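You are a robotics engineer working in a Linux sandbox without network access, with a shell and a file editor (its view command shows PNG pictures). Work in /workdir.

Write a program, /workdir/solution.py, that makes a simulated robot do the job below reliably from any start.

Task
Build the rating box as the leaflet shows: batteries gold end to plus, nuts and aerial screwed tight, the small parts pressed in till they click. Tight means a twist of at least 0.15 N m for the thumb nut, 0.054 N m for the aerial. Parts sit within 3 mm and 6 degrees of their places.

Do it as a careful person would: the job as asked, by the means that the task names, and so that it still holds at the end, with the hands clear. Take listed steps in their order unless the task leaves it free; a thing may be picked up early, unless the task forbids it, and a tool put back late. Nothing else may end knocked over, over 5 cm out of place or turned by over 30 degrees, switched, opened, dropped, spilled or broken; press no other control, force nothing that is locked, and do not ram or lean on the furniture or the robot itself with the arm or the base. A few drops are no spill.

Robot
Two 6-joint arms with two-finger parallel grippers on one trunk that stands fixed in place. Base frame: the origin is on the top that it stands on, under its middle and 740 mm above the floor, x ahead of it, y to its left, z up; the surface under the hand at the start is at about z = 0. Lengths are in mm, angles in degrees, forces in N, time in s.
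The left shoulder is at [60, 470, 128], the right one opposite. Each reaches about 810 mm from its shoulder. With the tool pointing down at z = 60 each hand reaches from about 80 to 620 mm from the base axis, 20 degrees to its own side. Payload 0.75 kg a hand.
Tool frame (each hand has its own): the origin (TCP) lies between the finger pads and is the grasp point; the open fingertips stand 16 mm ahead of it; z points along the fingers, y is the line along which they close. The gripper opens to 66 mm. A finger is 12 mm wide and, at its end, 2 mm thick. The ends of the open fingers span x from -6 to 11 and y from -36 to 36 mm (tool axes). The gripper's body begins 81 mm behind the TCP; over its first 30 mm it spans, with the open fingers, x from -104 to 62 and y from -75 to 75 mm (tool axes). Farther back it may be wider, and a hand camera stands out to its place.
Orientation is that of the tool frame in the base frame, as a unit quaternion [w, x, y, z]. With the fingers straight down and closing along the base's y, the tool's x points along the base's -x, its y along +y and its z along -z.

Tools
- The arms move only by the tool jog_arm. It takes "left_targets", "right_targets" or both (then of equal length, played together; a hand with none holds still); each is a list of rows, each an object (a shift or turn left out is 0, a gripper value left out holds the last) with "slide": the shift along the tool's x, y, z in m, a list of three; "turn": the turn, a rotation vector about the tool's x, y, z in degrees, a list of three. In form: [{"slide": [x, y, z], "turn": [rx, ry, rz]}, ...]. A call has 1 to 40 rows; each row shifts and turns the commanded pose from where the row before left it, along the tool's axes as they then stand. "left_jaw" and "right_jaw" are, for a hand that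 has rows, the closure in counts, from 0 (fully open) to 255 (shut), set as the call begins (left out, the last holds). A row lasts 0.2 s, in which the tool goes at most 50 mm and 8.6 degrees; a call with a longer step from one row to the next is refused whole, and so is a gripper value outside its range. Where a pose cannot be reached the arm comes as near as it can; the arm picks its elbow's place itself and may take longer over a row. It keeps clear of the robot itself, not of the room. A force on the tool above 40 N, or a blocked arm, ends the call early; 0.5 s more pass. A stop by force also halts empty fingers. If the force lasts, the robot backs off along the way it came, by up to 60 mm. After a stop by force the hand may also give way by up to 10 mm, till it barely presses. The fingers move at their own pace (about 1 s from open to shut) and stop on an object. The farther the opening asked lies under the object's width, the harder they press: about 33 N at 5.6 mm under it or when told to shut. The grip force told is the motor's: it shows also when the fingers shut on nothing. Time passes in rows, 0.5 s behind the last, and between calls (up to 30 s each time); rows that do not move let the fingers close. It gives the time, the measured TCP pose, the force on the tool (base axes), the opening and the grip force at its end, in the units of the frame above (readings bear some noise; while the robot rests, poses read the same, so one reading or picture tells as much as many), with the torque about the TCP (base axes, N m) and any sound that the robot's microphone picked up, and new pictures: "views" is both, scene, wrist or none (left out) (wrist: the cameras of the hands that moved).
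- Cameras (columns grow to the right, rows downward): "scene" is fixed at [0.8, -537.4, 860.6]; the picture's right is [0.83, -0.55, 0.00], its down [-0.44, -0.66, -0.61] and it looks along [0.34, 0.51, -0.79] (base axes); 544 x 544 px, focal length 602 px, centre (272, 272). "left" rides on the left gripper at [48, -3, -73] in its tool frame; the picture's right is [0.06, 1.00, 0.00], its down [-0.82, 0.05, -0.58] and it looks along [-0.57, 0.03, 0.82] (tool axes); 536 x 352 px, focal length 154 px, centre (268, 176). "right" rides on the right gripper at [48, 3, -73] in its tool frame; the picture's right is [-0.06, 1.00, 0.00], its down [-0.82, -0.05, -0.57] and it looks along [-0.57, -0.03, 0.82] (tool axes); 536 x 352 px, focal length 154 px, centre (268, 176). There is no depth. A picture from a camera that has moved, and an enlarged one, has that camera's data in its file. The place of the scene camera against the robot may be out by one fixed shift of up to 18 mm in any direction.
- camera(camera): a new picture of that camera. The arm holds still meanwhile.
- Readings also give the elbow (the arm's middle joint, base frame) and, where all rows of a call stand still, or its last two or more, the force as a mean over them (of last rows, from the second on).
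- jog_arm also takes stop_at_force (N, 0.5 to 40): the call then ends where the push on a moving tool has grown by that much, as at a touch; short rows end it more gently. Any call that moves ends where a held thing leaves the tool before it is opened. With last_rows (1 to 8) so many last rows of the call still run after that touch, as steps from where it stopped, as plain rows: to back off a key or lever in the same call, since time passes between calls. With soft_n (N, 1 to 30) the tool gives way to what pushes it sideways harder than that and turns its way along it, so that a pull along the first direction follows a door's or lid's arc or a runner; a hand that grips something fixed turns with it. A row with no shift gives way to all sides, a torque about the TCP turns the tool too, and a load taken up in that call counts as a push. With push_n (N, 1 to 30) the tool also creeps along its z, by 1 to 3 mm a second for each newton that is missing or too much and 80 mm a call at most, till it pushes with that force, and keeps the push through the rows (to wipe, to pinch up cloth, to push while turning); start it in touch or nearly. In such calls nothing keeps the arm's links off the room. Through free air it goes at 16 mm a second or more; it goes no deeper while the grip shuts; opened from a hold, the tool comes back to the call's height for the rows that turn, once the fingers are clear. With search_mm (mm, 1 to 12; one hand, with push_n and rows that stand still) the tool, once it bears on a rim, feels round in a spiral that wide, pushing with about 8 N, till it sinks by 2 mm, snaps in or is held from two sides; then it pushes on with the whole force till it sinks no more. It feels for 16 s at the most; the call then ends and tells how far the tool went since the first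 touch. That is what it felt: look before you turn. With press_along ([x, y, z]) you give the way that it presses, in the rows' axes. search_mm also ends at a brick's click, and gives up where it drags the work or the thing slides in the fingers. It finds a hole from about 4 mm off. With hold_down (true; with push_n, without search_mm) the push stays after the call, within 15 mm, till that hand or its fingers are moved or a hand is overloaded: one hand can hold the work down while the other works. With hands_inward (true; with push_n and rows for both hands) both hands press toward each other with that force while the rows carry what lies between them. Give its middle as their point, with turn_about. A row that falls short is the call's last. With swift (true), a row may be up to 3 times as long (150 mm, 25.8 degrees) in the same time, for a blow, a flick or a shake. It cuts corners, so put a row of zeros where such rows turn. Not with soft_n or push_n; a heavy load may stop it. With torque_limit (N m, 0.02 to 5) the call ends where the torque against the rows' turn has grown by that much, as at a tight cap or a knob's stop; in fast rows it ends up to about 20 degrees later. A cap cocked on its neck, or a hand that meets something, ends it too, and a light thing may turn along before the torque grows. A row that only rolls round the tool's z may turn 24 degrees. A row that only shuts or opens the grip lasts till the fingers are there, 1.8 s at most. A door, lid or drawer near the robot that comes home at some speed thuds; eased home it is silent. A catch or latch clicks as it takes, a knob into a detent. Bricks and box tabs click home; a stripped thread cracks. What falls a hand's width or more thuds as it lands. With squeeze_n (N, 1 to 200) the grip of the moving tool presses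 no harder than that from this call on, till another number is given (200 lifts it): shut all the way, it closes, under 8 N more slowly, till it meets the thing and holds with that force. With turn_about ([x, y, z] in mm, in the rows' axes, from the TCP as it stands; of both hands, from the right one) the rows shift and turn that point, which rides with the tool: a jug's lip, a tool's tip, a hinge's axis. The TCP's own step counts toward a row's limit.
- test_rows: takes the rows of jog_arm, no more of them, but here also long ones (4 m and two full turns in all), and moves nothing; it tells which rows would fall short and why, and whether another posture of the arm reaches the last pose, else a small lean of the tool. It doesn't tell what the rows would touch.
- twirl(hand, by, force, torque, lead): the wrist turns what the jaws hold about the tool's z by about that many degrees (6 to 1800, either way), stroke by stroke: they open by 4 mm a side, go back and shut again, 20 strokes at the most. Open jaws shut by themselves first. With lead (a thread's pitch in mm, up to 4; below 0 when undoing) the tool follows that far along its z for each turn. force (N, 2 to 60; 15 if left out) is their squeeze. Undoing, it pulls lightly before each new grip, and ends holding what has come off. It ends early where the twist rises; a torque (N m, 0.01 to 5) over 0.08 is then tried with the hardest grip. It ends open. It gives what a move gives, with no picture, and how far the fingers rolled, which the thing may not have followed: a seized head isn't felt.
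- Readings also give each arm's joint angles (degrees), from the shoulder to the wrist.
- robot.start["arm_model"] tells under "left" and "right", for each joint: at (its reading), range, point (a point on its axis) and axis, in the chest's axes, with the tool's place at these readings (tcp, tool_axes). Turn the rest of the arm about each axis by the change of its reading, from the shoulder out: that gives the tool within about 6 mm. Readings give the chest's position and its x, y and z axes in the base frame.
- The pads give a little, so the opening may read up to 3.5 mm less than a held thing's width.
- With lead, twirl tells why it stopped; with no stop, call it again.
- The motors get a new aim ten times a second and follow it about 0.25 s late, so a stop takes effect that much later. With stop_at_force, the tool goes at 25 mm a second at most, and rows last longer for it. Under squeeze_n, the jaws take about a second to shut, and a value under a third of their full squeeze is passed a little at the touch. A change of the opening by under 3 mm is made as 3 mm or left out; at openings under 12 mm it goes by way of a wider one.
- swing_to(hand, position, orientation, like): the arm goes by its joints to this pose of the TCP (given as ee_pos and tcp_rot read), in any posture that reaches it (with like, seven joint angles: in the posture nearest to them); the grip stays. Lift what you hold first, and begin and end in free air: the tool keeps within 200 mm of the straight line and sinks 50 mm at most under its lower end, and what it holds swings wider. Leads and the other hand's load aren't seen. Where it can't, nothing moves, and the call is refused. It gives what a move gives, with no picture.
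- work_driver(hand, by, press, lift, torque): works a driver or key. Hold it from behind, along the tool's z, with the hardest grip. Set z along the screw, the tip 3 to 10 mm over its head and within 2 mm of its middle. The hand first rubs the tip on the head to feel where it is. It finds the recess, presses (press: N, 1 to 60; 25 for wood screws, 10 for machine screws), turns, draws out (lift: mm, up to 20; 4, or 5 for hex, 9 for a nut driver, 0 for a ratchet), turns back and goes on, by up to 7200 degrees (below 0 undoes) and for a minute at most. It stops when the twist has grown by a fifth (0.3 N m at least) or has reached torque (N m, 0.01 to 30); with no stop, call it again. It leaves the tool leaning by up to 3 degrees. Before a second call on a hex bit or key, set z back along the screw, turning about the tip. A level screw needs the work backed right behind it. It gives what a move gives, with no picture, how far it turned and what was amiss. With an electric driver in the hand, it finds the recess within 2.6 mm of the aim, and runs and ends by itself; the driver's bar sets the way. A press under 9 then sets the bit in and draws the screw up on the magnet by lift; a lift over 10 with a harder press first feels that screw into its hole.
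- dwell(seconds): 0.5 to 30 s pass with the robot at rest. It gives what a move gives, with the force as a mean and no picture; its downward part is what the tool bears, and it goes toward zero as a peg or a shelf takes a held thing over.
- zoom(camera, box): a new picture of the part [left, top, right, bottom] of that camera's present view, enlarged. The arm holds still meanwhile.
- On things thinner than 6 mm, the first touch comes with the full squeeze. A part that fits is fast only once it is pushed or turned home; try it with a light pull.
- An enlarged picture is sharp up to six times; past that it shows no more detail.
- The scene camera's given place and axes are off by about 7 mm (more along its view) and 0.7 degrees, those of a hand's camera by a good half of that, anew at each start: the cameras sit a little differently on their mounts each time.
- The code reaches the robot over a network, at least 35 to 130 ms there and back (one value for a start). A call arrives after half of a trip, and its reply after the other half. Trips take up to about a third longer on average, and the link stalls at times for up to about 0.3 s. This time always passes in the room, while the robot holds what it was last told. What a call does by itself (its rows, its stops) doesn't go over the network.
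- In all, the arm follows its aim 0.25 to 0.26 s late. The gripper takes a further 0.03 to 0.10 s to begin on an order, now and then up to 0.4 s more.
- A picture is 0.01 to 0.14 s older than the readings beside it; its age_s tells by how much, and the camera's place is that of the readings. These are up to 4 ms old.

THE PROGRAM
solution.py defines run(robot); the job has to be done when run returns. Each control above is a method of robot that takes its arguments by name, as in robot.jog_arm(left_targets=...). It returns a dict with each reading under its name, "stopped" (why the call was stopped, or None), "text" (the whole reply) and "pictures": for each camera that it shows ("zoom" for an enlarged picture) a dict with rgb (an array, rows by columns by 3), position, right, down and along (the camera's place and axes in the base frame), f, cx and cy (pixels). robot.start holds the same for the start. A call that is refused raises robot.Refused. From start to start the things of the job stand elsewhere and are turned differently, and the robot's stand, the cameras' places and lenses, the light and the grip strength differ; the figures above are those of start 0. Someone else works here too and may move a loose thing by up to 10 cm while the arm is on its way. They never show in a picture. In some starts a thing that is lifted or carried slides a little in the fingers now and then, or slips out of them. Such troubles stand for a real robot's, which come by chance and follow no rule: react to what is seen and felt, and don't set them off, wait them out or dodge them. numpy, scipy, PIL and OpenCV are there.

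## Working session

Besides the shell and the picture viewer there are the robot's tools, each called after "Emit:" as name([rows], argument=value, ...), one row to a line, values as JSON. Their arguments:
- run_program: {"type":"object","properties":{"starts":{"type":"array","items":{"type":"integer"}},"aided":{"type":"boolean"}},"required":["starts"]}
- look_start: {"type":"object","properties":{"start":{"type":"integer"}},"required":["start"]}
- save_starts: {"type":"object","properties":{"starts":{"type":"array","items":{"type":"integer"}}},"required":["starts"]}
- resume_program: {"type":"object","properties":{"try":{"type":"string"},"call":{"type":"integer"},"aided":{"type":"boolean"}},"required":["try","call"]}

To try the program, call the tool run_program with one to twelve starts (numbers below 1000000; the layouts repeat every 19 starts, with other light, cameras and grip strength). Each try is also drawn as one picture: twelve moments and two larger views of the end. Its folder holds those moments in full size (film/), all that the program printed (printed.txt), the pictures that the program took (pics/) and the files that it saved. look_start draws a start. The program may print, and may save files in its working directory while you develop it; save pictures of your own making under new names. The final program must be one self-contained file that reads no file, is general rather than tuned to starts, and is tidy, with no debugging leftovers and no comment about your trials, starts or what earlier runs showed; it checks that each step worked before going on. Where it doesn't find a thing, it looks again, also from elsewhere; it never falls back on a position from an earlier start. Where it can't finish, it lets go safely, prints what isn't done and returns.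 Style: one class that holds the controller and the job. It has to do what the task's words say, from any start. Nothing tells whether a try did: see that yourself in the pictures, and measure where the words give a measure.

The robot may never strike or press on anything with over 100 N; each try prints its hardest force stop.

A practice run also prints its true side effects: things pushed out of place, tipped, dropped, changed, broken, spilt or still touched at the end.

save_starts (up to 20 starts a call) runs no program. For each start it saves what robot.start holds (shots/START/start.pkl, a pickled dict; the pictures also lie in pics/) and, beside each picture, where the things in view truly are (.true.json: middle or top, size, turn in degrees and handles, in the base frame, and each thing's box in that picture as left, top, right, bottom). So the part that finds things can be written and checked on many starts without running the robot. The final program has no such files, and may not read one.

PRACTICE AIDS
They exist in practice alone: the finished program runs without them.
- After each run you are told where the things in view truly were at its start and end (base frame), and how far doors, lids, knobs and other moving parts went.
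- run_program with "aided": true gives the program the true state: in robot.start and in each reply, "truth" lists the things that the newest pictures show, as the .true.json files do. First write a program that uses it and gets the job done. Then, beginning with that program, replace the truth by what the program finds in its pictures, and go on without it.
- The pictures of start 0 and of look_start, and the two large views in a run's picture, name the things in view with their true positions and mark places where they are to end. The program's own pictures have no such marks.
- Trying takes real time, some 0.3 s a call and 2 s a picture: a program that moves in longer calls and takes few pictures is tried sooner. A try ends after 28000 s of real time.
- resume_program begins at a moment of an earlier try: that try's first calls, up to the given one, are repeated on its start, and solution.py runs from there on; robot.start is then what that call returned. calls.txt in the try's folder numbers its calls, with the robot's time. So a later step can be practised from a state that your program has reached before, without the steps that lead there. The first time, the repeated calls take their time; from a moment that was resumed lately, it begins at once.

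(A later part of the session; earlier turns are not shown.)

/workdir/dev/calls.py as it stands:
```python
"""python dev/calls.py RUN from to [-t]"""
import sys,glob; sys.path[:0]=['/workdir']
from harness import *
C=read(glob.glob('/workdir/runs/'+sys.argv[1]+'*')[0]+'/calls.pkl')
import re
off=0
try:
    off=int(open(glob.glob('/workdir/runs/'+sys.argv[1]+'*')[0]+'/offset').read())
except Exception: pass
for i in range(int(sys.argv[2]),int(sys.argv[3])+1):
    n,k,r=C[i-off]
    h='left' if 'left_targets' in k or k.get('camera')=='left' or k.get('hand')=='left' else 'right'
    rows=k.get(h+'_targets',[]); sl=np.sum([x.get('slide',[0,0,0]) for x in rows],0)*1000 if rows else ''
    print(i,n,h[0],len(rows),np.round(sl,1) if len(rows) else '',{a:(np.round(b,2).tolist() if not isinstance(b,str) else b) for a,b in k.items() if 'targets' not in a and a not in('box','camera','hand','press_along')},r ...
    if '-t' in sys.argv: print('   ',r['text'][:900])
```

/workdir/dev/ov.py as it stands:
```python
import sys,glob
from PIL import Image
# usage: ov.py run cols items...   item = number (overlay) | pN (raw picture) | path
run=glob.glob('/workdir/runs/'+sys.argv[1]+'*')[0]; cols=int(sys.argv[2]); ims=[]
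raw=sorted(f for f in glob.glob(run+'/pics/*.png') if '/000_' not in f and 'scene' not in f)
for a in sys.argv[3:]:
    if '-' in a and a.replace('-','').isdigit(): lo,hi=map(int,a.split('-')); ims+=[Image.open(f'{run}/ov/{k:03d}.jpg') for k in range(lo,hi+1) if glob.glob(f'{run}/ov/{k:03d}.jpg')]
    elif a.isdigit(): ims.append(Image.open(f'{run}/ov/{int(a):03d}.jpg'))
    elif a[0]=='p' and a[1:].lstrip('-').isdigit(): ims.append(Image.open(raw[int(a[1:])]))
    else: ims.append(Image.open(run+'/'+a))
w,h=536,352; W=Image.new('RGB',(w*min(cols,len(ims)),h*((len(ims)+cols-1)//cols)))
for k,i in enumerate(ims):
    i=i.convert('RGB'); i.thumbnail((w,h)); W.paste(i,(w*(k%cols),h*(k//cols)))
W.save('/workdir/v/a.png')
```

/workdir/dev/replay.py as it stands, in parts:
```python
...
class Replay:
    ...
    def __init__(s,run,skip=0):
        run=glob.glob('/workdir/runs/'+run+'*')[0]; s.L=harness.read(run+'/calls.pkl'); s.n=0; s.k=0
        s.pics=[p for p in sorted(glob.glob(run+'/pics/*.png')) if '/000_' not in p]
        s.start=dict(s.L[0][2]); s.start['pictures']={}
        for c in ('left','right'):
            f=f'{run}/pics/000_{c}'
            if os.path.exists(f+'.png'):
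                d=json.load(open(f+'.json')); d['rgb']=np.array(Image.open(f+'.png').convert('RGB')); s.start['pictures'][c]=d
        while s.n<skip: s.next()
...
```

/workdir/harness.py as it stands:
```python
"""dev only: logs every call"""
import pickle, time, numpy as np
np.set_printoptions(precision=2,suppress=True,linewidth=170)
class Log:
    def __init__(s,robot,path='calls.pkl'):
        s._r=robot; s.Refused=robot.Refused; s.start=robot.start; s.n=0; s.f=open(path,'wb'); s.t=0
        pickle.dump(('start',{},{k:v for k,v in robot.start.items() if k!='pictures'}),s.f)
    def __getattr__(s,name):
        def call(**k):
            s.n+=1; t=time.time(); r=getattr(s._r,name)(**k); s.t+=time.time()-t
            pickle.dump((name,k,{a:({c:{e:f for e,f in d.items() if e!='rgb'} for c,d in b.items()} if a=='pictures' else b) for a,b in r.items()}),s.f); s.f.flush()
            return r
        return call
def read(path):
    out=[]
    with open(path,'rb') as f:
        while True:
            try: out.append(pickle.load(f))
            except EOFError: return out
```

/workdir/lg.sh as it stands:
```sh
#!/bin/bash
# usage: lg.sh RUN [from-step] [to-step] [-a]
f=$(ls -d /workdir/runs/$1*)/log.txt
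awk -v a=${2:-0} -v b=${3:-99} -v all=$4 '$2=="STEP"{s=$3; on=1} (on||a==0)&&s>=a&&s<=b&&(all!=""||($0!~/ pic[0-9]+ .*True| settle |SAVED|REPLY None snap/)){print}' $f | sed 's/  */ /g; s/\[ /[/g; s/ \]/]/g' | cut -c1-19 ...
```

```bash
cd /workdir && ./lg.sh 051_start18 0 1 -a | cut -c1-150 | grep -v "chassis True\|hood True" | awk '$1>=72 && $1<=165' | grep -v "SAVED\|settle"; python dev/calls.py 051_start17 343 348 | cut -c1-260;  python dev/calls.py 051_start17 346 346 -t | cut -c1-1200; cat runs/051_start17/printed.txt | tail -5; python dev/ov.py 051_start18 3 32 33 45 46 47 55
```

```text
74 CLASP battery True open 12.9 pad [3.4 -0. 11.5]
75 SETDOWN battery [250. -0. 7.]
77 pic31 battery True score 0.92 share 0.77 moved [0.3 -0.1 2.1 -0.1 -0.1 0.2]
80 PUSH 4 F [0.8 -1.3 3.3] open 12.9 
83 LETGO z 6.7 rose [-0.2 1.6 34.2]
84 PLAN battery right cost 1.4 final True from [251. -0. 7.] to [374. -136. 21.] pitch 0 0s
87 pic32 battery False score 0.00 share 0.00 moved [0. 0. -0. -0. -0. -0.]
88 pic33 battery False score 0.00 share 0.00 moved [0. 0. -0. -0. -0. -0.]
88 SETBACK RuntimeError: the battery is not where it was ['pick', 'close_look']
97 SIGHTED [34, 35, 36] [(0.78, 90, [220, -98, 7]), (0.75, 90, [218, -100, 15]), (0.64, 180, [209, -113, 24])]
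97 pic34 battery True score 0.70 share 1.00 moved [-0.1 -0.1 -0.2 0.6 -0.5 0.1]
97 pic36 battery True score 0.72 share 0.94 moved [0.4 -0.4 -0. 1.2 -1. 0.3]
102 EXAMINE [37, 38] [(0.82, 90, [220, -98, 15]), (0.82, 90, [220, -98, 7]), (0.6, 0, [224, -95, 24])]
102 pic37 battery True score 0.79 share 1.00 moved [-0. -0.1 -7.4 2. -1.6 -0.]
102 pic38 battery True score 0.66 share 0.88 moved [-0.8 3.7 -7.1 1.1 1.2 1.8]
103 FOUND battery ([221.0, -100.0, 13.0], 88) pics 34-38 true ['([221.0, -96.0, 7.0], 169)', '([505.0, 322.0, 15.0], 11)']
103 PLAN battery right cost 3.8 final True from [221. -100. 13.] to [374. -136. 21.] pitch 0 0s
106 pic39 battery True score 0.78 share 0.96 moved [-0.5 1. -3.6 -0.3 0.3 -0.9]
108 pic40 battery True score 0.83 share 0.95 moved [0.2 0.5 -0.5 -0.2 0.1 -0.]
122 CLASP battery True open 12.9 pad [4.5 0. 14.2]
125 pic41 battery True score 0.68 share 0.92 moved [0. 1.3 2. 0.3 0. 0.2]
129 pic42 battery True score 0.67 share 0.95 moved [0. -0.2 0.5 0. 0. -0.1]
131 HOVER off [0.1 -0.6 13.7] lean 0.1 pad [3.4 -0.1 11.7] q [48. 29. 85. -3. 69. -43.] truetilt [170, 11]
132 PUSH 5 off [-1. -0.5 6.6] lean 0.1 F [-1.4 -1.7 6.] open 12.9 
133 pic43 battery True score 0.68 share 0.91 moved [0. 0. 0.1 1.6 0.2 0.1]
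133 GAUGE [-0.3 -0.7 4.2] pic 43 true [(26.0, 169)]
134 REPLY None snap 
134 PUSH 10 off [-1.1 0.5 2.2] lean 0.1 F [1.5 2.1 11.2] open 12.9 click
138 LETGO z 23.1 rose [-0.7 0.1 29.5]
139 pic44 battery True score 0.69 share 0.92 moved [-0.4 -1.3 -0.8 -0.2 0.2 -0.1]
139 INSPECT off [-0.5 0.4 -1.4] lean 0.2 pic 44 true [(21.0, 169)]
140 TRUE chassis [361.0, -28.0] 97.0 | battery [-108. 0. 21.] yaw 0 tilt 169
140 STEP 1 battery
140 PLAN battery left cost 3.6 final True from [513. 323. 14.] to [366. -73. 21.] pitch 20 0s
143 pic45 battery True score 0.70 share 0.91 moved [-6.4 -2.2 3.1 -0.5 0.2 1.6]
146 pic46 battery False score 0.57 share 0.90 moved [0. -0. 0. -0. 0. -0.]
147 pic47 battery False score 0.59 share 0.90 moved [-0. -0. 0. 0. -0. -0.]
147 SETBACK RuntimeError: the battery is not where it was ['pick', 'close_look']
154 SIGHTED [48, 49, 50] [(0.72, 90, [508, 320, 15]), (0.71, 90, [510, 318, 7])]
154 pic48 battery True score 0.69 share 0.94 moved [-0.6 0.4 -0.9 -1.2 -0.3 -0.4]
154 pic49 battery True score 0.65 share 0.92 moved [2.2 1.4 -0.2 -0.2 -0.2 -0.2]
154 pic50 battery False score 0.57 share 0.93 moved [-0. -0. 0. -0. -0. -0.]
158 EXAMINE [51, 52] [(0.88, 90, [507, 321, 15]), (0.88, 90, [507, 321, 7]), (0.63, 180, [497, 336, 24]), (0.54, 0, [511, 314, 24])]
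158 pic51 battery True score 0.84 share 0.95 moved [0.2 -0.2 -0.8 -2.9 -1.7 -0.9]
158 pic52 battery True score 0.75 share 0.92 moved [2.6 -5.2 -1.3 0. 0.1 -0.2]
159 FOUND battery ([509.0, 319.0, 14.0], 87) pics 48-52 true ['([374.0, -135.0, 21.0], 169)', '([505.0, 322.0, 15.0], 11)']
159 PLAN battery left cost 3.7 final True from [509. 318. 14.] to [366. -73. 21.] pitch 20 0s
161 pic53 battery True score 0.69 share 0.92 moved [-1.9 2.8 1.6 0.5 0.3 0.9]
163 pic54 battery False score 0.57 share 0.87 moved [0. -0. 0. 0. -0. 0.]
164 pic55 battery False score 0.59 share 0.86 moved [0. 0. 0. 0. 0. 0.]
164 SETBACK RuntimeError: the battery is not where it was ['pick', 'close_look']
343 jog_arm l 16 [-0.2 -2.2  2.3] {'left_jaw': 0} 718.0 [481.1, 79.4, 58.0] [0.9, -0.2, 0.6] 65.5  
344 jog_arm l 7 [ 3.5 -1.7 27.6] {} 720.0 [480.9, 79.9, 30.1] [1.0, 0.3, 1.2] 65.5  
345 jog_arm l 3 [0 0 0] {'left_jaw': 255} 721.4 [480.7, 79.7, 29.6] [1.8, -0.6, 4.4] 55.4  
346 jog_arm l 6 [-11.8   3.5 -57.4] {} 723.1 [480.8, 79.6, 68.1] [-0.6, 0.1, -0.4] 21.3  stopped in row 6 (left hand): the held thing left the tool; the commanded pose is now the measured one
347 jog_arm l 5 [ -6.   -0.2 -37.7] {} 724.7 [478.8, 81.3, 96.7] [-0.9, 0.2, -1.0] 0.0  
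348 jog_arm l 13 [ 426.4   71.6 -163.7] {} 727.9 [230.0, 435.0, 246.0] [0.9, -0.6, 0.4] 0.0  
346 jog_arm l 6 [-11.8   3.5 -57.4] {} 723.1 [480.8, 79.6, 68.1] [-0.6, 0.1, -0.4] 21.3  stopped in row 6 (left hand): the held thing left the tool; the commanded pose is now the measured one
    time_s: 723.1
left_ee_pos: [480.8, 79.6, 68.1]
left_tcp_rot: [0.049, 0.694, 0.716, -0.057]
left_wrist_force: [-0.6, 0.1, -0.4]
left_wrist_torque: [0.01, -0.04, 0.02]
left_opening: 21.3
left_grip_force: 0.1
left_joint angles: [40.5, 45.9, 0.0, 49.5, 7.0, 79.4, -48.8]
left_elbow: [255.0, 303.1, 294.0]
right_ee_pos: [233.0, -427.0, 250.8]
right_tcp_rot: [0.02, -0.027, 0.999, 0.018]
right_wrist_force: [0.7, 0.5, 0.2]
right_wrist_torque: [0.01, -0.02, 0.01]
right_opening: 32.0
right_grip_force: 0.1
right_joint angles: [12.1, -36.0, 0.0, 117.5, 1.6, 95.9, 9.3]
right_elbow: [-65.0, -497.0, 406.1]
left joints allow a turn about the tool's z of: [120.0, -220.0]
chest position: [0.0, -0.0, 128.1]
chest axes: [[1.0, 0.0, 0.0], [0.0, 1.0, 0.0], [0.0, 0.0, 1.0]]
stopped in row 6 (left hand): the held thing left the tool; the commanded pose is now the measured one
battery: dropped
radio: dropped
hood: the left arm was stopped: stopped in row 6 (left hand): the held thing left the tool; the commanded pose is now the measured one
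Giving up: the hood slipped out of the fingers
Not fitted: hood, nut, nut, red, orange, yellow, green, blue, knob, lens, aerial.
```

View /workdir/v/a.png

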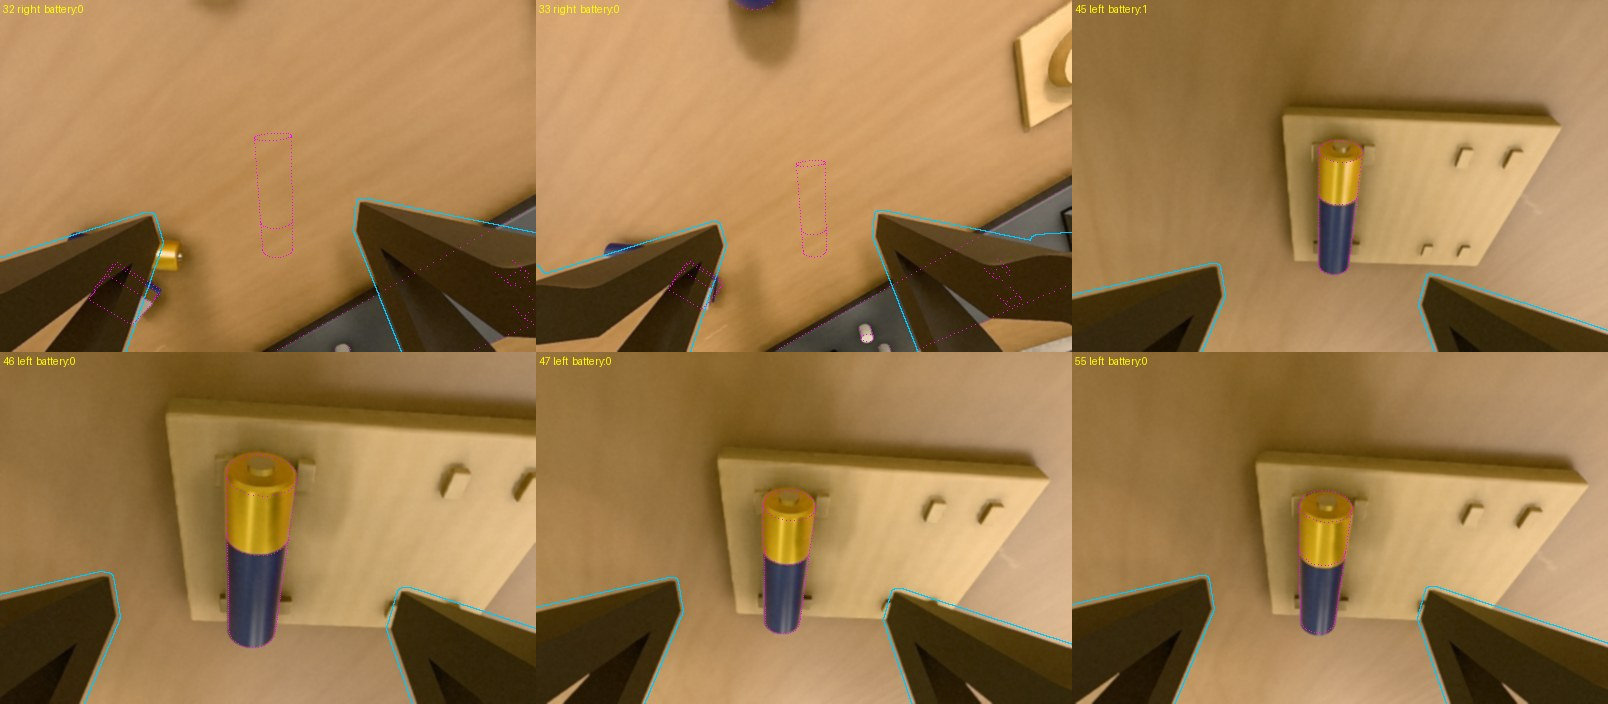

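```bash
cd /workdir && f(){ ./lg.sh $1 $2 $3 | grep -v "SAVED\|SIGHTED" | cut -c1-150; }; f 051_start1 8 8 | head -40; f 051_start16 3 3 | head -50; f 051_start2 12 12
```

```text
531 STEP 8 red
531 PLAN red left cost 2.3 final True from [264. -105. -0.] to [363. 95. 42.] pitch 20 0s
541 CLASP red True open 25.5 pad [1.6 0. 14.4]
555 HOVER off [-0.2 0.5 14.6] lean 0.0 pad [1.2 -0. 15.4] q [48. 15. 101. 8. 44. -26.] truetilt [4]
556 PUSH 5 off [-0.2 -0.3 4.3] lean 0.1 F [0.6 0.5 1.2] open 25.5 
557 GAUGE [-0.5 -0.4 4.4] pic 186 true [(59.0, 4)]
558 PUSH 10 off [0.3 -0.4 0.1] lean 0.6 F [1.9 -1.2 9.4] open 25.6 click
561 LETGO z 41.9 rose [0. -0.4 30.6]
562 INSPECT off [-0. -0.4 -0.6] lean 1.3 pic 187 true [(54.0, 0)]
563 TRUE chassis [363.0, 20.0] -83.0 | red [-74. 3. 54.] yaw -4 tilt 0
126 STEP 3 radio
126 PLAN radio right cost 1.3 final True from [367. -25. -0.] to [272. -18. 23.] pitch 0 0s
136 CLASP radio True open 20.9 pad [3.2 0. 11.1]
139 DROPPED radio from [310. -17. 56.]
139 SETBACK RuntimeError: dropped ['insert', 'travel', 'glide', 'drift', 'send']
154 EXAMINE [43, 44] [(0.83, 0, [368, 16, 8]), (0.75, 0, [364, 12, 8]), (0.62, 56, [368, 18, 12]), (0.59, 37, [366, 17, 8])]
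155 FOUND radio ([369.0, 18.0, 8.0], 1) pics 40-44 true ['([360.0, 21.0, 8.0], 0)']
155 PLAN radio left cost 1.1 final True from [369. 17. -0.] to [272. -18. 23.] pitch 0 0s
167 CLASP radio True open 20.9 pad [2.8 0.1 11.8]
177 HOVER off [-0.2 -0.6 9.3] lean 0.0 pad [1.3 0.2 12.1] q [68. 38. 66. -2. 73. -21.] truetilt [2]
178 PUSH 5 off [0.4 -0.3 3.2] lean 0.2 F [-0.3 -0.2 4.7] open 20.9 
179 GAUGE [-1.1 -0.6 3.6] pic 49 true [(36.0, 2)]
180 PUSH 8 search off [0.6 -0.6 0.5] lean 1.2 F [4.7 -8.7 7.3] open 20.9 since the first touch: [-0.4, 0.3, -2.6]
181 GAUGE [0.9 0.1 0.7] pic 50 true [(35.0, 9)]
182 PUSH 10 off [0.7 -0.7 0.5] lean 1.3 F [0.1 1.8 10.7] open 20.9 
183 PUSH 15 off [1.4 -0.4 -0.7] lean 1.9 F [0.1 -0.6 15.] open 20.9 
184 PUSH 20 off [2.1 -0.2 -6.4] lean 2.3 F [-0.5 1.5 21.9] open 20.9 
185 GAUGE [4.1 0.2 -3.8] pic 51 true [(34.0, 14)]
192 HOVER off [0.1 0.2 10.6] lean 0.2 pad [-1.3 0.3 9.5] q [68. 37. 68. -2. 71. -22.] truetilt [12]
193 PUSH 5 off [1.1 0.5 -3.2] lean 0.1 F [0.6 0.2 4.4] open 20.9 
194 GAUGE [1.3 0.2 -3.5] pic 53 true [(35.0, 17)]
195 PUSH 10 off [1.1 0.4 -3.2] lean 0.3 F [2.4 -4.3 10.3] open 20.9 
196 PUSH 15 off [0.3 0.4 -3.4] lean 0.2 F [0. -1.4 15.2] open 20.9 
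197 PUSH 20 off [0.4 0.3 -4.] lean 0.4 F [2. -3.6 20.6] open 20.9 
198 GAUGE [0.8 0.2 -3.] pic 54 true [(35.0, 17)]
201 LETGO z 18.9 rose [-0.9 2.2 26.3]
202 INSPECT off [0.1 0.2 -0.6] lean 9.3 pic 55 true [(35.0, 17)]
206 PUSH 8 off [0.1 0.2 -0.6] lean 9.3 F [1.1 -2.3 8.2] open 0.0 
207 PUSH 20 off [0.1 0.2 -0.6] lean 9.3 F [0.4 1.3 21.8] open 0.0 
211 INSPECT off [-0.1 0.3 -0.6] lean 8.8 pic 56 true [(35.0, 17)]
215 PUSH 8 off [-0.1 0.3 -0.6] lean 8.8 F [-0.3 -1.3 8.3] open 0.0 
216 PUSH 30 off [-0.1 0.3 -0.6] lean 8.8 F [1.7 -5.8 32.9] open 0.0 
221 INSPECT off [-0.2 0.3 -0.4] lean 9.1 pic 57 true [(35.0, 16)]
221 SETBACK RuntimeError: the radio does not sit right ['secure']
222 PLAN radio right cost 1.9 final True from [272. -18. 22.] to [272. -18. 23.] pitch 0 0s
233 CLASP radio True open 20.9 pad [3. 0.1 12.]
244 HOVER off [-0.8 -0.3 10.2] lean 0.1 pad [2.1 -0.2 11.2] q [62. 30. 81. 9. 67. -27.] truetilt [26]
245 PUSH 5 off [-1.5 0.4 2.] lean 0.5 F [0.1 -0.3 5.1] open 20.9 
246 GAUGE [-1.4 0.1 1.4] pic 62 true [(36.0, 25)]
247 PUSH 10 off [-1.3 0.5 1.6] lean 0.6 F [0.6 2. 11.6] open 20.9 
248 PUSH 15 off [-1.1 0.6 -0.3] lean 0.7 F [0.8 2.6 15.2] open 20.9 
249 PUSH 20 off [-1.8 0.9 -5.2] lean 0.9 F [0.9 4.4 19.1] open 20.9 click
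252 LETGO z 17.7 rose [-0.9 -1.2 27.1]
253 INSPECT off [-0.3 0.9 -0.2] lean 3.2 pic 63 true [(32.0, 5)]
254 TRUE chassis [265.0, 20.0] -90.0 | radio [37. 1. 32.] yaw -179 tilt 5
612 STEP 12 blue
612 PLAN blue right cost 3.3 final True from [501. -276. -0.] to [289. 104. 41.] pitch 20 0s
624 CLASP blue True open 25.3 pad [2.3 0. 14.1]
631 HOVER off [-0.4 0.4 13.8] lean 0.1 pad [1.8 0.1 13.9] q [64. 41. 58. 16. 59. -23.] truetilt [4]
632 PUSH 5 off [-0.4 -0.7 1.6] lean 0.1 F [-1.3 -2. 4.] open 25.3 
633 GAUGE [-0.7 -0.5 1.9] pic 138 true [(56.0, 5)]
634 PUSH 10 off [-1. -0.9 0.5] lean 0.1 F [1.4 1.3 11.3] open 25.3 
635 PUSH 15 off [-0.9 -1. 0.3] lean 0.3 F [2.1 4.5 15.1] open 25.3 click
638 REPLY None pop 
640 LETGO z 40.9 rose [1. 2.2 33.1]
641 INSPECT off [-0.1 -0.5 0.5] lean 1.5 pic 139 true [(55.0, 0)]
642 TRUE chassis [293.0, 45.0] 90.0 | blue [66. 4. 55.] yaw 115 tilt 0awk: warning: command line argument `/workdir/runs/051_start1' is a directory: skipped
awk: warning: command line argument `/workdir/runs/051_start12' is a directory: skipped
awk: warning: command line argument `/workdir/runs/051_start13' is a directory: skipped
awk: warning: command line argument `/workdir/runs/051_start14' is a directory: skipped
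awk: warning: command line argument `/workdir/runs/051_start15' is a directory: skipped
awk: warning: command line argument `/workdir/runs/051_start16' is a directory: skipped
awk: warning: command line argument `/workdir/runs/051_start17' is a directory: skipped
awk: warning: command line argument `/workdir/runs/051_start18' is a directory: skipped
```

```bash
cd /workdir && sed -i 's|f=$(ls -d /workdir/runs/$1\*)/log.txt|f=/workdir/runs/$1/log.txt|' lg.sh && sed -i "s|run=glob.glob('/workdir/runs/'+sys.argv\[1\]+'\*')\[0\]|run='/workdir/runs/'+sys.argv[1]|" dev/ov.py && sed -i "s|glob.glob('/workdir/runs/'+sys.argv\[1\]+'\*')\[0\]|'/workdir/runs/'+sys.argv[1]|g" dev/calls.py && sed -i "s|glob.glob('/workdir/runs/'+run+'\*')\[0\]|'/workdir/runs/'+run|g" dev/replay.py; python dev/calls.py 051_start2 635 640 | cut -c1-200;  ./lg.sh 051_start1 8 8 | grep -v "SAVED\|SIGHTED" | cut -c1-150 | head -40; ./lg.sh 051_start16 3 3 -a | grep "pic\(49\|5.\|6.\) radio"; python dev/ov.py 051_start16 3 49 51 53 55 61 62
```

```text
635 jog_arm r 11 [ 6.6 -0.2  4.5] {'push_n': 15} 1350.0 [292.3, 101.2, 74.6] [2.1, 4.5, 15.1] 25.3 snap 
636 jog_arm r 6 [-26.5   1.1 -29. ] {} 1351.7 [292.0, 101.2, 74.8] [1.1, 3.0, -3.4] 25.3  
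637 jog_arm r 3 [2.3 1.7 4.2] {} 1352.9 [292.0, 101.2, 74.7] [0.6, 0.2, 6.7] 25.3  
638 jog_arm r 4 [-8.1 -0.1 -8.7] {} 1354.3 [291.8, 101.6, 76.1] [-0.7, -1.9, 0.0] 25.3 pop 
639 jog_arm r 2 [0 0 0] {'right_jaw': 122} 1355.4 [291.9, 101.8, 76.4] [0.3, -0.5, -1.9] 34.3  
640 jog_arm r 6 [-18.7   4.5 -34.4] {} 1357.2 [292.7, 103.3, 107.7] [0.3, -0.3, -1.4] 34.3  
569 STEP 8 red
569 PLAN red right cost 1.5 final True from [250. -377. -0.] to [328. 9. 42.] pitch 10 0s
579 CLASP red True open 25.5 pad [2.3 -0. 13.3]
586 HOVER off [0.3 0.3 13.1] lean 0.2 pad [1.6 -0.3 13.3] q [57. 38. 61. 8. 76. 118.] truetilt [2]
587 PUSH 5 off [1. 0.6 5.9] lean 0.2 F [-1.7 -3.5 3.1] open 25.5 
588 GAUGE [0.9 0.9 6.4] pic 125 true [(63.0, 2)]
589 PUSH 10 off [2.3 0.2 -1.] lean 0.2 F [0.3 -0.7 10.6] open 25.5 
590 PUSH 15 off [2.3 0.2 -1.1] lean 0.2 F [-0.5 -0.5 15.4] open 25.5 
591 PUSH 20 off [2.1 0.2 -1.1] lean 0.1 F [2.2 2.4 20.3] open 25.5 
592 GAUGE [2.1 0.7 -0.8] pic 126 true [(56.0, 2)]
595 LETGO z 41.1 rose [-1.3 -2. 27.5]
596 INSPECT off [0.9 -0.1 3.3] lean 5.1 pic 127 true [(55.0, 0)]
600 PUSH 8 off [0.9 -0.1 3.3] lean 5.1 F [-1.9 -3. 8.3] open 0.0 click
601 PUSH 20 off [0.9 -0.1 3.3] lean 5.1 F [0.4 -0.6 21.8] open 0.0 click
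605 INSPECT off [1. -0.3 3.3] lean 5.2 pic 128 true [(54.0, 0)]
609 PUSH 8 off [1. -0.3 3.3] lean 5.2 F [0.3 -2.5 9.7] open 0.0 click
610 PUSH 30 off [1. -0.3 3.3] lean 5.2 F [-0.5 -0.3 29.8] open 0.0 click
615 INSPECT off [1.1 -0.4 3.2] lean 5.4 pic 129 true [(54.0, 0)]
615 SETBACK RuntimeError: the red does not sit right ['secure']
616 PLAN red left cost 1.2 final True from [328. 7. 45.] to [328. 8. 42.] pitch 10 0s
627 CLASP red True open 25.3 pad [2.1 0. 11.4]
628 REPLY None pop 
634 HOVER off [0.6 -0.1 14.3] lean 0.1 pad [2.2 0.1 11.7] q [61. 37. 63. -2. 77. -1.] truetilt [2]
635 PUSH 5 off [-0.2 -0.5 11.2] lean 0.2 F [-1.8 1.3 8.8] open 25.3 
636 GAUGE [-0.1 -0.4 10.9] pic 134 true [(63.0, 2)]
637 REPLY stopped in row 2 (left hand): it sank and bears again, or is held from two sides; the commanded pose is now the measured one snap 
637 PUSH 8 search off [-0.7 -0.8 2.] lean 0.3 F [-0.1 -0.9 -2.] open 25.3 click since the first touch: [-0.1, 0.6, -9.1]
640 LETGO z 44.3 rose [-1.7 -0.7 32.5]
641 INSPECT off [0.2 -0.7 0.8] lean 2.3 pic 135 true [(54.0, 0)]
642 TRUE chassis [319.0, -66.0] -92.0 | red [-73. 4. 54.] yaw -157 tilt 0
179 pic49 radio True score 0.73 share 0.80 moved [0. 1. 0.7 0.1 0.1 -0.1]
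181 pic50 radio True score 0.81 share 0.72 moved [0.1 -0.3 0.1 0.9 -0.2 -0.1]
185 pic51 radio True score 0.83 share 0.61 moved [-0. -2.4 2.6 0.7 -0.1 0.3]
188 pic52 radio True score 0.82 share 0.67 moved [-0.1 -2.2 2.7 1.3 -0.1 0.3]
194 pic53 radio True score 0.82 share 0.69 moved [-0.2 -0.7 -0.2 2.7 -0.2 0.2]
198 pic54 radio True score 0.80 share 0.62 moved [-0.1 -0.4 0.8 1.1 -0.1 0.]
202 pic55 radio True score 0.74 share 0.85 moved [0.2 -0.3 -0.7 -9.4 -0.5 0.1]
211 pic56 radio True score 0.77 share 0.78 moved [0.2 0.3 0.1 0.5 -0.9 -0.2]
221 pic57 radio True score 0.70 share 0.68 moved [0. 0.1 0.2 -0.3 0.1 -0.3]
225 pic58 radio True score 0.73 share 0.82 moved [-1.4 0.6 -0.2 -3.6 2.8 -0.5]
228 pic59 radio True score 0.73 share 0.76 moved [0.6 -0.5 -0. 0.9 -1.6 -0.6]
236 pic60 radio True score 0.50 share 0.74 moved [0.2 0.8 1. 0.9 0.3 -1.]
238 pic61 radio True score 0.53 share 0.76 moved [0.1 0.4 -0. 1.2 0. -0.1]
246 pic62 radio True score 0.52 share 0.79 moved [0. 0.2 -0.2 0.6 -0.1 0.2]
253 pic63 radio True score 0.82 share 0.81 moved [0.9 0.3 -0.2 2.7 -3.3 0.7]
```

View /workdir/v/a.png

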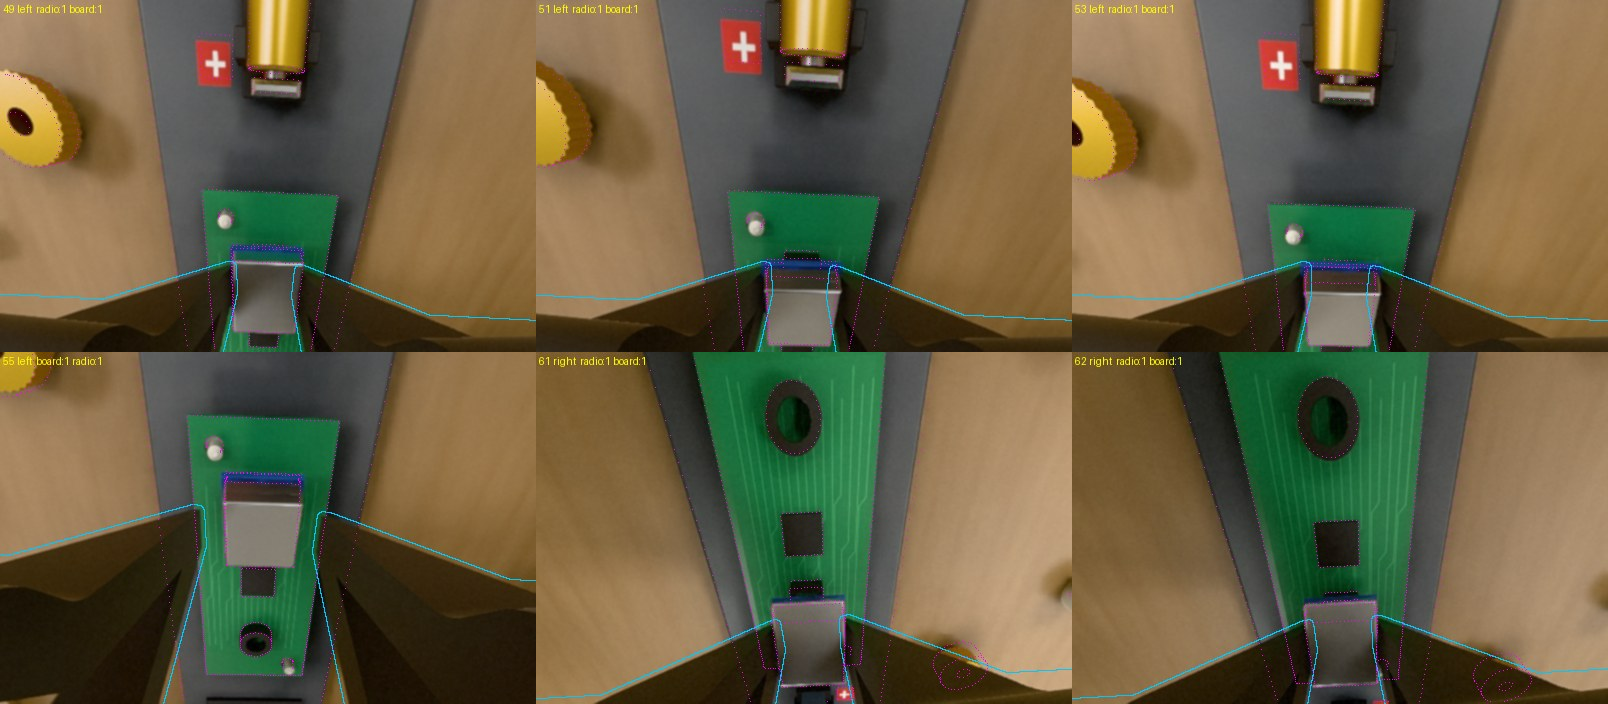

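```bash
cd /workdir && cat > dev/st.py <<'E'
"""per-step summary: python dev/st.py 'runs/05[01]*' kind..."""
import sys,glob,re
for kind in sys.argv[2:]:
    print('==',kind)
    for d in sorted(glob.glob(sys.argv[1])):
        on=False; o=''
        for l in open(d+'/log.txt'):
            w=l.split()
            if len(w)<2: continue
            if w[1]=='STEP':
                on=w[3]==kind
                if on and o: o+=' ||'
            if not on: continue
            if w[1]=='HOVER': o+=' |'
            if w[1]=='PUSH': o+=' '+('s' if 'search' in l else ('T' if 'open 0.0' in l else '')+w[2])+('!' if 'click' in l else '')
            if w[1]=='GAUGE':
                g=re.findall(r'\[([^\]]*)\]',l); o+='('+','.join(g[0].split())+(';'+g[1].replace(' ','').strip('()').replace('.0','') if g[1] else '')+')'
            if w[1]=='INSPECT': g=re.findall(r'\[([^\]]*)\]',l); o+=' I['+g[0].split()[2]+' l'+w[w.index('lean')+1]+';'+g[1].replace(' ','').strip('()').replace('.0','')+']'
            if w[1] in('SETBACK',): o+=' X'
            if 'pop' in w: o+=' POP'
        if o: print(d[5:].replace('_start','/'),o[:330])
E
python dev/st.py 'runs/05[01]*' radio buzzer board
```

```text
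== radio
050/10  | 5(1.,0.4,5.5;36,1) s! I[1.1 l2.0;31,0]
050/11  | 5(-0.7,-0.1,3.7;35,2) s! I[-1.8 l4.7;31,1]
050/4  | 5(-0.8,-0.4,2.4;35,2) 10 15! I[-0.7 l3.3;31,0]
050/5  | 5(-0.7,-0.4,3.8;35,0) s! I[-0. l1.3;31,0]
050/6  | 5(-0.7,0.,4.9;36,2) s! I[-0.6 l3.1;31,2]
050/7  | 5(1.2,0.4,3.9;35,2) s! I[-0.5 l3.4;31,2]
050/8  | 5(-0.6,-0.1,3.6;35,0) s! I[-0.6 l1.1;31,0]
050/9  | 5(1.4,0.2,4.5;35,2) s! I[1. l0.7;31,1]
051/1  4 | 5(-0.3,-0.2,3.2;35,3) 10 15! I[-1.5 l1.8;31,1]
051/12  | 5(-0.5,0.2,4.6;35,1) s! I[0. l0.7;31,1]
051/13  X | 5(-0.,-0.1,5.;35,1) s! I[-0.2 l1.3;31,1]
051/15  | 5(-0.4,-0.2,3.3;35,2) 10 15! I[-1.3 l2.4;31,0]
051/16  X | 5(-1.1,-0.6,3.6;36,2) s(0.9,0.1,0.7;35,9) 10 15 20(4.1,0.2,-3.8;34,14) | 5(1.3,0.2,-3.5;35,17) 10 15 20(0.8,0.2,-3.;35,17) I[-0.6 l9.3;35,17] T8 T20 I[-0.6 l8.8;35,17] T8 T30 I[-0.4 l9.1;35,16] X | 5(-1.4,0.1,1.4;36,25) 10 15 20! I[-0.2 l3.2;32,5]
051/17  X 4 | 5(0.2,0.4,4.2;35,2) s! I[-0.3 l5.2;31,1]
051/18  | 5(-0.3,0.1,2.6;35,2) 10 15! I[-2.8 l2.6;31,0]
051/19  X | 5(0.2,0.5,6.9;36,3) s! I[0.1 l1.2;31,1]
051/2  X | 5(-0.6,-0.7,2.2;35,2) 10 15! I[-0.7 l4.6;31,1]
051/3  X 4 X | 5(1.8,0.1,5.1;35,3) s! I[0. l1.9;31,1]
== buzzer
050/10  | 5(0.4,-0.1,0.7;32,1) 10 15! I[0.3 l0.5;31,0]
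050/11  X | 5(0.9,0.,4.9;35,4) s(0.2,-0.1,0.7;32,3) 10 15! I[0.1 l0.4;31,0]
050/4  | 5(-0.,0.,1.2;32,5) 10 15! I[0.2 l0.6;31,0]
050/5  | 5(0.3,0.5,1.1;32,2) 10 15! I[0.2 l0.9;31,0]
050/6  | 5(-0.6,0.1,-0.1;32,4) 10 15! I[0.3 l1.0;31,0]
050/7  | 5(-0.2,0.2,1.4;32,5) 10 15! I[0.2 l0.3;31,0]
050/8  | 5(-0.4,0.,1.8;32,4) 10! I[0.1 l0.6;31,0]
050/9  | 5(0.4,0.,1.;32,4) 10 15! I[0.4 l0.6;31,0]
051/1  X | 5(-0.2,0.9,5.4;35,1) s(-0.7,-1.6,1.5;32,2) 10 15! I[0.3 l1.1;31,0]
051/12  X | 5(-0.2,-0.2,0.7;32,4) 10 15! I[-0.8 l2.9;31,0]
051/13  | 5(-0.3,-0.1,0.1;32,4) 10 15! I[0.3 l0.7;31,0]
051/15  X X X X X
051/16  X | 5(-0.3,0.2,0.5;32,2) 10 15! I[0.4 l0.5;31,0]
051/17  | 5(0.2,0.4,0.6;32,5) 10 15! I[0.5 l0.5;31,0]
051/18  X | 5(0.3,-0.4,4.3;35,5) s(-0.5,0.4,0.5;31,5) 10 15 20! I[0.3 l0.4;31,0]
051/19  | 5(0.1,0.,1.6;32,4) 10 15! I[-0.6 l2.9;31,0]
051/2  | 5(0.1,-0.2,0.5;32,4) 10 15! I[0.2 l0.3;31,0]
051/3  | 5(-0.6,0.2,-0.1;32,4) 10 15! I[0. l0.6;31,0]
== board
050/10  | 5(0.7,0.7,0.5;24,0) I[0. l0.3;24,0]
050/11  | 5(-0.3,-0.3,0.7;24,0) I[-0. l0.1;24,0]
050/4  | 5(0.5,-0.1,0.9;24,0) I[0.1 l0.3;24,0]
050/5  | 5(0.4,0.5,0.7;24,1) I[1.5 l0.4;24,0]
050/6  | 5(0.3,0.2,0.9;24,0) I[1.3 l0.5;24,0]
050/7  | 5(0.7,0.1,0.6;24,0) I[0.3 l0.5;24,0]
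050/8  | 5(0.6,0.6,0.6;24,0) I[1. l0.4;24,0]
050/9  | 5(0.8,0.7,0.5;24,0) I[0.1 l0.2;24,0]
051/0  X X X X X X
051/1  X | 5(0.3,0.8,4.;27,4) s(-1.1,-0.3,3.3;27,1) | 5(0.4,0.,1.;24,1) I[-0.7 l0.4;24,0]
051/12  | 5(-0.1,0.4,0.8;24,0) I[-0.3 l0.2;24,0]
051/13  | 5(0.7,0.,0.7;24,1) I[0.6 l0.6;24,0]
051/14  X X X X X
051/15  | 5(-1.5,0.3,4.4;31,1) s(0.5,0.5,0.8;24,0) I[0.1 l0.8;24,0]
051/16  | 5(-0.1,0.4,0.6;24,0) I[0.2 l0.2;24,0]
051/17  | 5(-0.2,0.6,0.6;24,0) I[0.2 l0.6;24,0]
051/18  | 5(-0.4,-0.5,3.2;27,1) s(-0.3,-0.2,0.3;24,0) I[0.3 l0.6;24,0]
051/19  X | 5(0.9,0.3,0.6;24,0) I[0.1 l0.2;24,0]
051/2  X | 5(-0.7,-0.8,1.8;24,0) I[-0.1 l0.6;24,0]
051/3  | 5(0.4,0.4,0.9;24,0) I[0.8 l0.6;24,0]
```

```bash
cd /workdir && grep -c "pop" runs/05[01]*/log.txt | tr '\n' ' '; python dev/st.py 'runs/05[01]*' knob lens | cut -c1-200
```

```text
runs/050_start10/log.txt:0 runs/050_start11/log.txt:0 runs/050_start4/log.txt:0 runs/050_start5/log.txt:0 runs/050_start6/log.txt:0 runs/050_start7/log.txt:0 runs/050_start8/log.txt:0 runs/050_start9/log.txt:0 runs/051_start0/log.txt:0 runs/051_start1/log.txt:1 runs/051_start12/log.txt:0 runs/051_start13/log.txt:0 runs/051_start14/log.txt:0 runs/051_start15/log.txt:0 runs/051_start16/log.txt:0 runs/051_start17/log.txt:0 runs/051_start18/log.txt:0 runs/051_start19/log.txt:0 runs/051_start2/log.txt:1 runs/051_start3/log.txt:0 == knob
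050/10  | 5(0.8,-0.4,11.;72,0) s! I[-0.5 l0.5;62,0]
050/11  | 5(-0.6,-0.,1.;63,1) 10! I[0.1 l0.4;62,0]
050/4  | 5! I[-0.2 l0.1;62,0]
050/5  | 5! I[-0.5 l0.6;62,0]
050/6  | 5! I[-0.4 l0.7;62,0]
050/7  4! | 5! I[-0.5 l0.4;62,0]
050/9  | 5(1.3,-0.3,4.3;66,4) 10! I[-0.4 l0.4;62,0]
051/1  X 4! X X X X X
051/12  X | 5! I[-0.4 l0.3;62,0]
051/13  | 5! I[-0.8 l0.6;62,0]
051/15  | 5! I[0. l0.2;62,0]
051/16  X | 5! I[-0.6 l0.4;62,0]
051/19  | 5(0.5,0.6,0.1;63,0) 10! I[-0.2 l0.6;62,0]
051/2  | 5! I[0. l0.5;62,0]
== lens
050/10  4! | 5(0.7,-0.5,2.3;59,2) 10 15! I[0.2 l4.0;58,0]
050/11  | 5(-1.,-0.1,5.8;62,1) s(-0.8,-0.1,2.6;59,1) 10 15! I[-0.1 l3.8;58,0]
050/4  | 5(-0.5,0.,2.6;59,1) 10 15! I[1.9 l0.9;58,0]
050/5  | 5(0.5,-0.5,2.;59,1) 10 15! I[0.4 l3.9;58,0]
050/6  | 5(0.4,-0.1,2.2;59,1) 10 15! I[-1.6 l3.6;58,0]
050/7  | 5(-0.2,0.2,1.8;59,1) 10 15! I[0.2 l3.3;58,0]
050/9  | 5(-0.3,0.2,2.5;59,2) 10 15! I[-0.7 l3.8;58,0]
051/1  4! | 5(0.9,-0.4,0.9;59,1) 10 15! I[-1.5 l3.7;58,0]
051/12  | 5(-0.7,0.1,2.1;59,1) 10 15! I[0.1 l3.1;58,0]
051/13  X X X X X X
051/15  X X X X X X
051/16  | 5(-0.4,0.4,1.4;59,1) 10 15! I[-0.3 l3.0;58,0]
051/19  X X X X X X
051/2  X 4! X | 5(-0.3,0.4,1.1;69,2) 10 15 20(-0.4,0.4,1.2;69,2) I[0.3 l0.6;59,0] T8 T20! I[-0. l0.7;58,0]
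```

```bash
cd /workdir && g(){ echo "=== $1 $2"; ./lg.sh 051_start$1 $2 $2 -a | grep -v "SAVED\|settle\|chassis True\|hood True" | cut -c1-175 | awk '/DROPPED/{on=1} on' | head -$3; }; g 1 13 22; g 19 6 24; g 19 14 20
```

```text
=== 1 13
763 DROPPED knob from [372. -29. 123.]
763 SETBACK RuntimeError: dropped ['insert', 'travel', 'glide', 'drift', 'send']
769 SIGHTED [159, 160, 161] [(0.95, 90, [476, -242, 10]), (0.76, 180, [474, -238, 9]), (0.73, 180, [465, -234, 9]), (0.67, 90, [216, -340, 10])]
769 pic160 knob True score 0.95 share 0.98 moved [-0.5 0.4 -0.5 0. -0. -0.]
773 EXAMINE [162, 163] [(0.91, 90, [475, -240, 10]), (0.61, 180, [475, -241, 9]), (0.41, 0, [537, -228, 9])]
773 pic162 knob True score 0.85 share 0.92 moved [-0.7 -0.9 0. -0.3 0.1 -0.1]
773 pic163 knob True score 0.96 share 0.92 moved [0.7 0.6 0.3 -0.2 -0. 0.1]
774 FOUND knob ([475.0, -240.0, 10.0], 90) pics 159-163 true ['([471.0, -243.0, 10.0], 90)']
774 PLAN knob right cost 14.6 final False from [466. -240. 10.] to [125. -148. 10.] pitch 10 8s
776 pic164 knob True score 0.98 share 0.95 moved [-0.2 -0.7 0. -0.2 0. 0.1]
779 pic165 knob True score 0.99 share 0.98 moved [-0. 0.5 -0. 0.1 0. 0.2]
782 CLASP knob True open 19.7 pad [2.9 0. 12.6]
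783 SETDOWN knob [125. -148. 10.]
785 pic166 knob True score 1.00 share 1.00 moved [0.1 0. 0.9 0.3 -0.1 -0.1]
787 PUSH 4 F [-0.9 -0.5 8.4] open 19.7 click
790 LETGO z 10.4 rose [0.1 -2.4 34.9]
791 PLAN knob left cost 9.2 final True from [126. -149. 10.] to [329. 46. 54.] pitch 55 3s
794 pic167 knob False score 0.57 share 0.77 moved [-0. 0. -0. 0. -0. 0.]
795 pic168 knob False score 0.00 share 0.00 moved [-0. 0. -0. 0. -0. 0.]
795 SETBACK RuntimeError: the knob is not where it was ['pick', 'close_look']
803 SIGHTED [169, 170, 171] [(0.86, 90, [134, -144, 10]), (0.83, 180, [132, -145, 9]), (0.79, 180, [222, -335, 9]), (0.78, 180, [136, -146, 9])]
803 pic169 knob True score 0.83 share 0.87 moved [-0.7 -0.9 0. -0.4 0.3 0.1]
=== 19 6
357 DROPPED nut from [351. 172. 92.]
357 SETBACK RuntimeError: dropped ['insert', 'travel', 'glide', 'drift', 'send']
364 SIGHTED [106, 107, 108] [(0.9, 180, [136, 101, 9]), (0.81, 90, [285, 191, 11]), (0.79, 90, [286, 191, 11]), (0.74, 180, [287, 193, 9])]
364 pic106 nut True score 0.78 share 0.91 moved [0. 0.1 0.1 0.3 -0.4 -0.2]
364 pic108 nut True score 0.77 share 0.81 moved [1.1 -0.6 0.2 -0.3 0.3 0.7]
368 EXAMINE [109, 110] [(0.85, 90, [285, 191, 11]), (0.77, 90, [291, 194, 11]), (0.68, 90, [292, 196, 11]), (0.64, 63, [292, 195, 10])]
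368 pic109 nut True score 0.86 share 0.91 moved [0.2 -0.7 1.7 -0.1 -0.1 0.1]
368 pic110 nut True score 0.64 share 0.89 moved [0.7 -0.2 1. 0.4 -0.7 0.2]
369 FOUND nut ([285.0, 190.0, 12.0], 89) pics 106-110 true ['([132.0, 98.0, 9.0], 0)', '([280.0, 188.0, 11.0], 90)']
369 PLAN nut right cost 13.7 final False from [277. 184. 11.] to None pitch 55 4s
372 pic111 nut True score 0.62 share 0.87 moved [-2.5 -0.5 -1.6 0.1 0.2 0.2]
374 pic112 nut False score 0.00 share 0.00 moved [0. 0. -0. 0. 0. -0.]
375 pic113 nut False score 0.00 share 0.00 moved [0. 0. -0. -0. -0. -0.]
375 SETBACK RuntimeError: the nut is not where it was ['pick', 'close_look']
383 SIGHTED [114, 115, 116] [(0.92, 180, [138, 101, 9]), (0.86, 0, [138, 101, 9]), (0.81, 63, [135, 103, 10]), (0.8, 90, [285, 191, 11])]
383 pic114 nut True score 0.76 share 0.90 moved [-0. 0. 0. 0.1 -0.1 -0.2]
383 pic115 nut True score 0.78 share 0.76 moved [0.8 -0.2 0.1 -0.2 0.2 0.]
387 EXAMINE [117, 118] [(0.84, 90, [285, 190, 11]), (0.75, 90, [291, 194, 11]), (0.64, 180, [287, 188, 9]), (0.62, 90, [294, 198, 11])]
387 pic117 nut True score 0.85 share 0.89 moved [-0.1 -0.7 1.6 -0.9 1. -0.3]
387 pic118 nut True score 0.65 share 0.87 moved [0.3 -0.6 1. 0.9 -1.6 0.3]
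388 FOUND nut ([284.0, 190.0, 11.0], 90) pics 114-118 true ['([132.0, 98.0, 9.0], 0)', '([280.0, 188.0, 11.0], 90)']
388 PLAN nut right cost 13.6 final False from [277. 184. 11.] to None pitch 55 4s
391 pic119 nut False score 0.57 share 0.89 moved [0. 0. 0. 0. 0. -0.]
392 pic120 nut False score 0.59 share 0.91 moved [0. 0. -0. 0. 0. 0.]
=== 19 14
730 DROPPED lens from [276. 142. 201.]
730 SETBACK RuntimeError: dropped ['hand_over', 'travel', 'glide', 'drift', 'send']
736 SIGHTED [218, 219, 220] [(0.86, 90, [289, 134, 8]), (0.85, 48, [287, 133, 9]), (0.82, 0, [285, 133, 10]), (0.78, 0, [286, 136, 10])]
736 pic218 lens True score 0.84 share 0.85 moved [-2. -0.4 -0.1 -0.2 0.6 0.]
736 pic219 lens True score 0.89 share 0.76 moved [1. -0.5 0.1 -0.2 0.5 -0.6]
740 EXAMINE [221, 222] [(0.85, 90, [288, 133, 8]), (0.7, 48, [287, 132, 9]), (0.67, 0, [287, 132, 10]), (0.65, 90, [284, 133, 8])]
740 pic221 lens True score 0.92 share 0.84 moved [0. 0. -0.1 0.1 -0.3 0.]
740 pic222 lens True score 0.77 share 0.83 moved [-0.5 0.1 0.2 -0. 0.2 0.3]
741 FOUND lens ([288.0, 133.0, 8.0], 90) pics 218-222 true ['([283.0, 130.0, 8.0], 91)']
741 PLAN lens right cost 10.6 final True from [297. 136. 8.] to [386. -74. 48.] pitch 55 3s
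744 pic223 lens True score 0.65 share 0.78 moved [-2.5 1.9 1.3 0.3 -0.5 0.5]
747 pic224 lens False score 0.00 share 0.00 moved [0. 0. -0. 0. 0. -0.]
748 pic225 lens False score 0.46 share 0.78 moved [0. 0. -0. -0. -0. 0.]
748 SETBACK RuntimeError: the lens is not where it was ['pick', 'close_look']
756 SIGHTED [226, 227, 228] [(0.85, 48, [287, 133, 9]), (0.84, 90, [289, 134, 8]), (0.81, 0, [285, 133, 10]), (0.74, 48, [288, 136, 9])]
756 pic226 lens True score 0.89 share 0.80 moved [0.5 -0.1 0. -0.2 0. -1.7]
756 pic227 lens True score 0.80 share 0.70 moved [2. -0.1 -0.2 -0.7 0.6 -6.9]
760 EXAMINE [229, 230] [(0.8, 90, [287, 133, 8]), (0.72, 48, [287, 133, 9]), (0.67, 0, [285, 132, 10]), (0.66, 90, [285, 132, 8])]
760 pic229 lens True score 0.91 share 0.78 moved [-0.1 -0.1 0. -0.4 1.2 -0.3]
760 pic230 lens True score 0.81 share 0.81 moved [-0. 0. 0.4 0. -0.1 0.6]
```

```bash
cd /workdir && python dev/ov.py 051_start19 3 111 112 119 223 224 225 ../051_start1/ov/167.jpg ../051_start1/ov/168.jpg ../051_start15/ov/197.jpg
```

```text
(no output)
```

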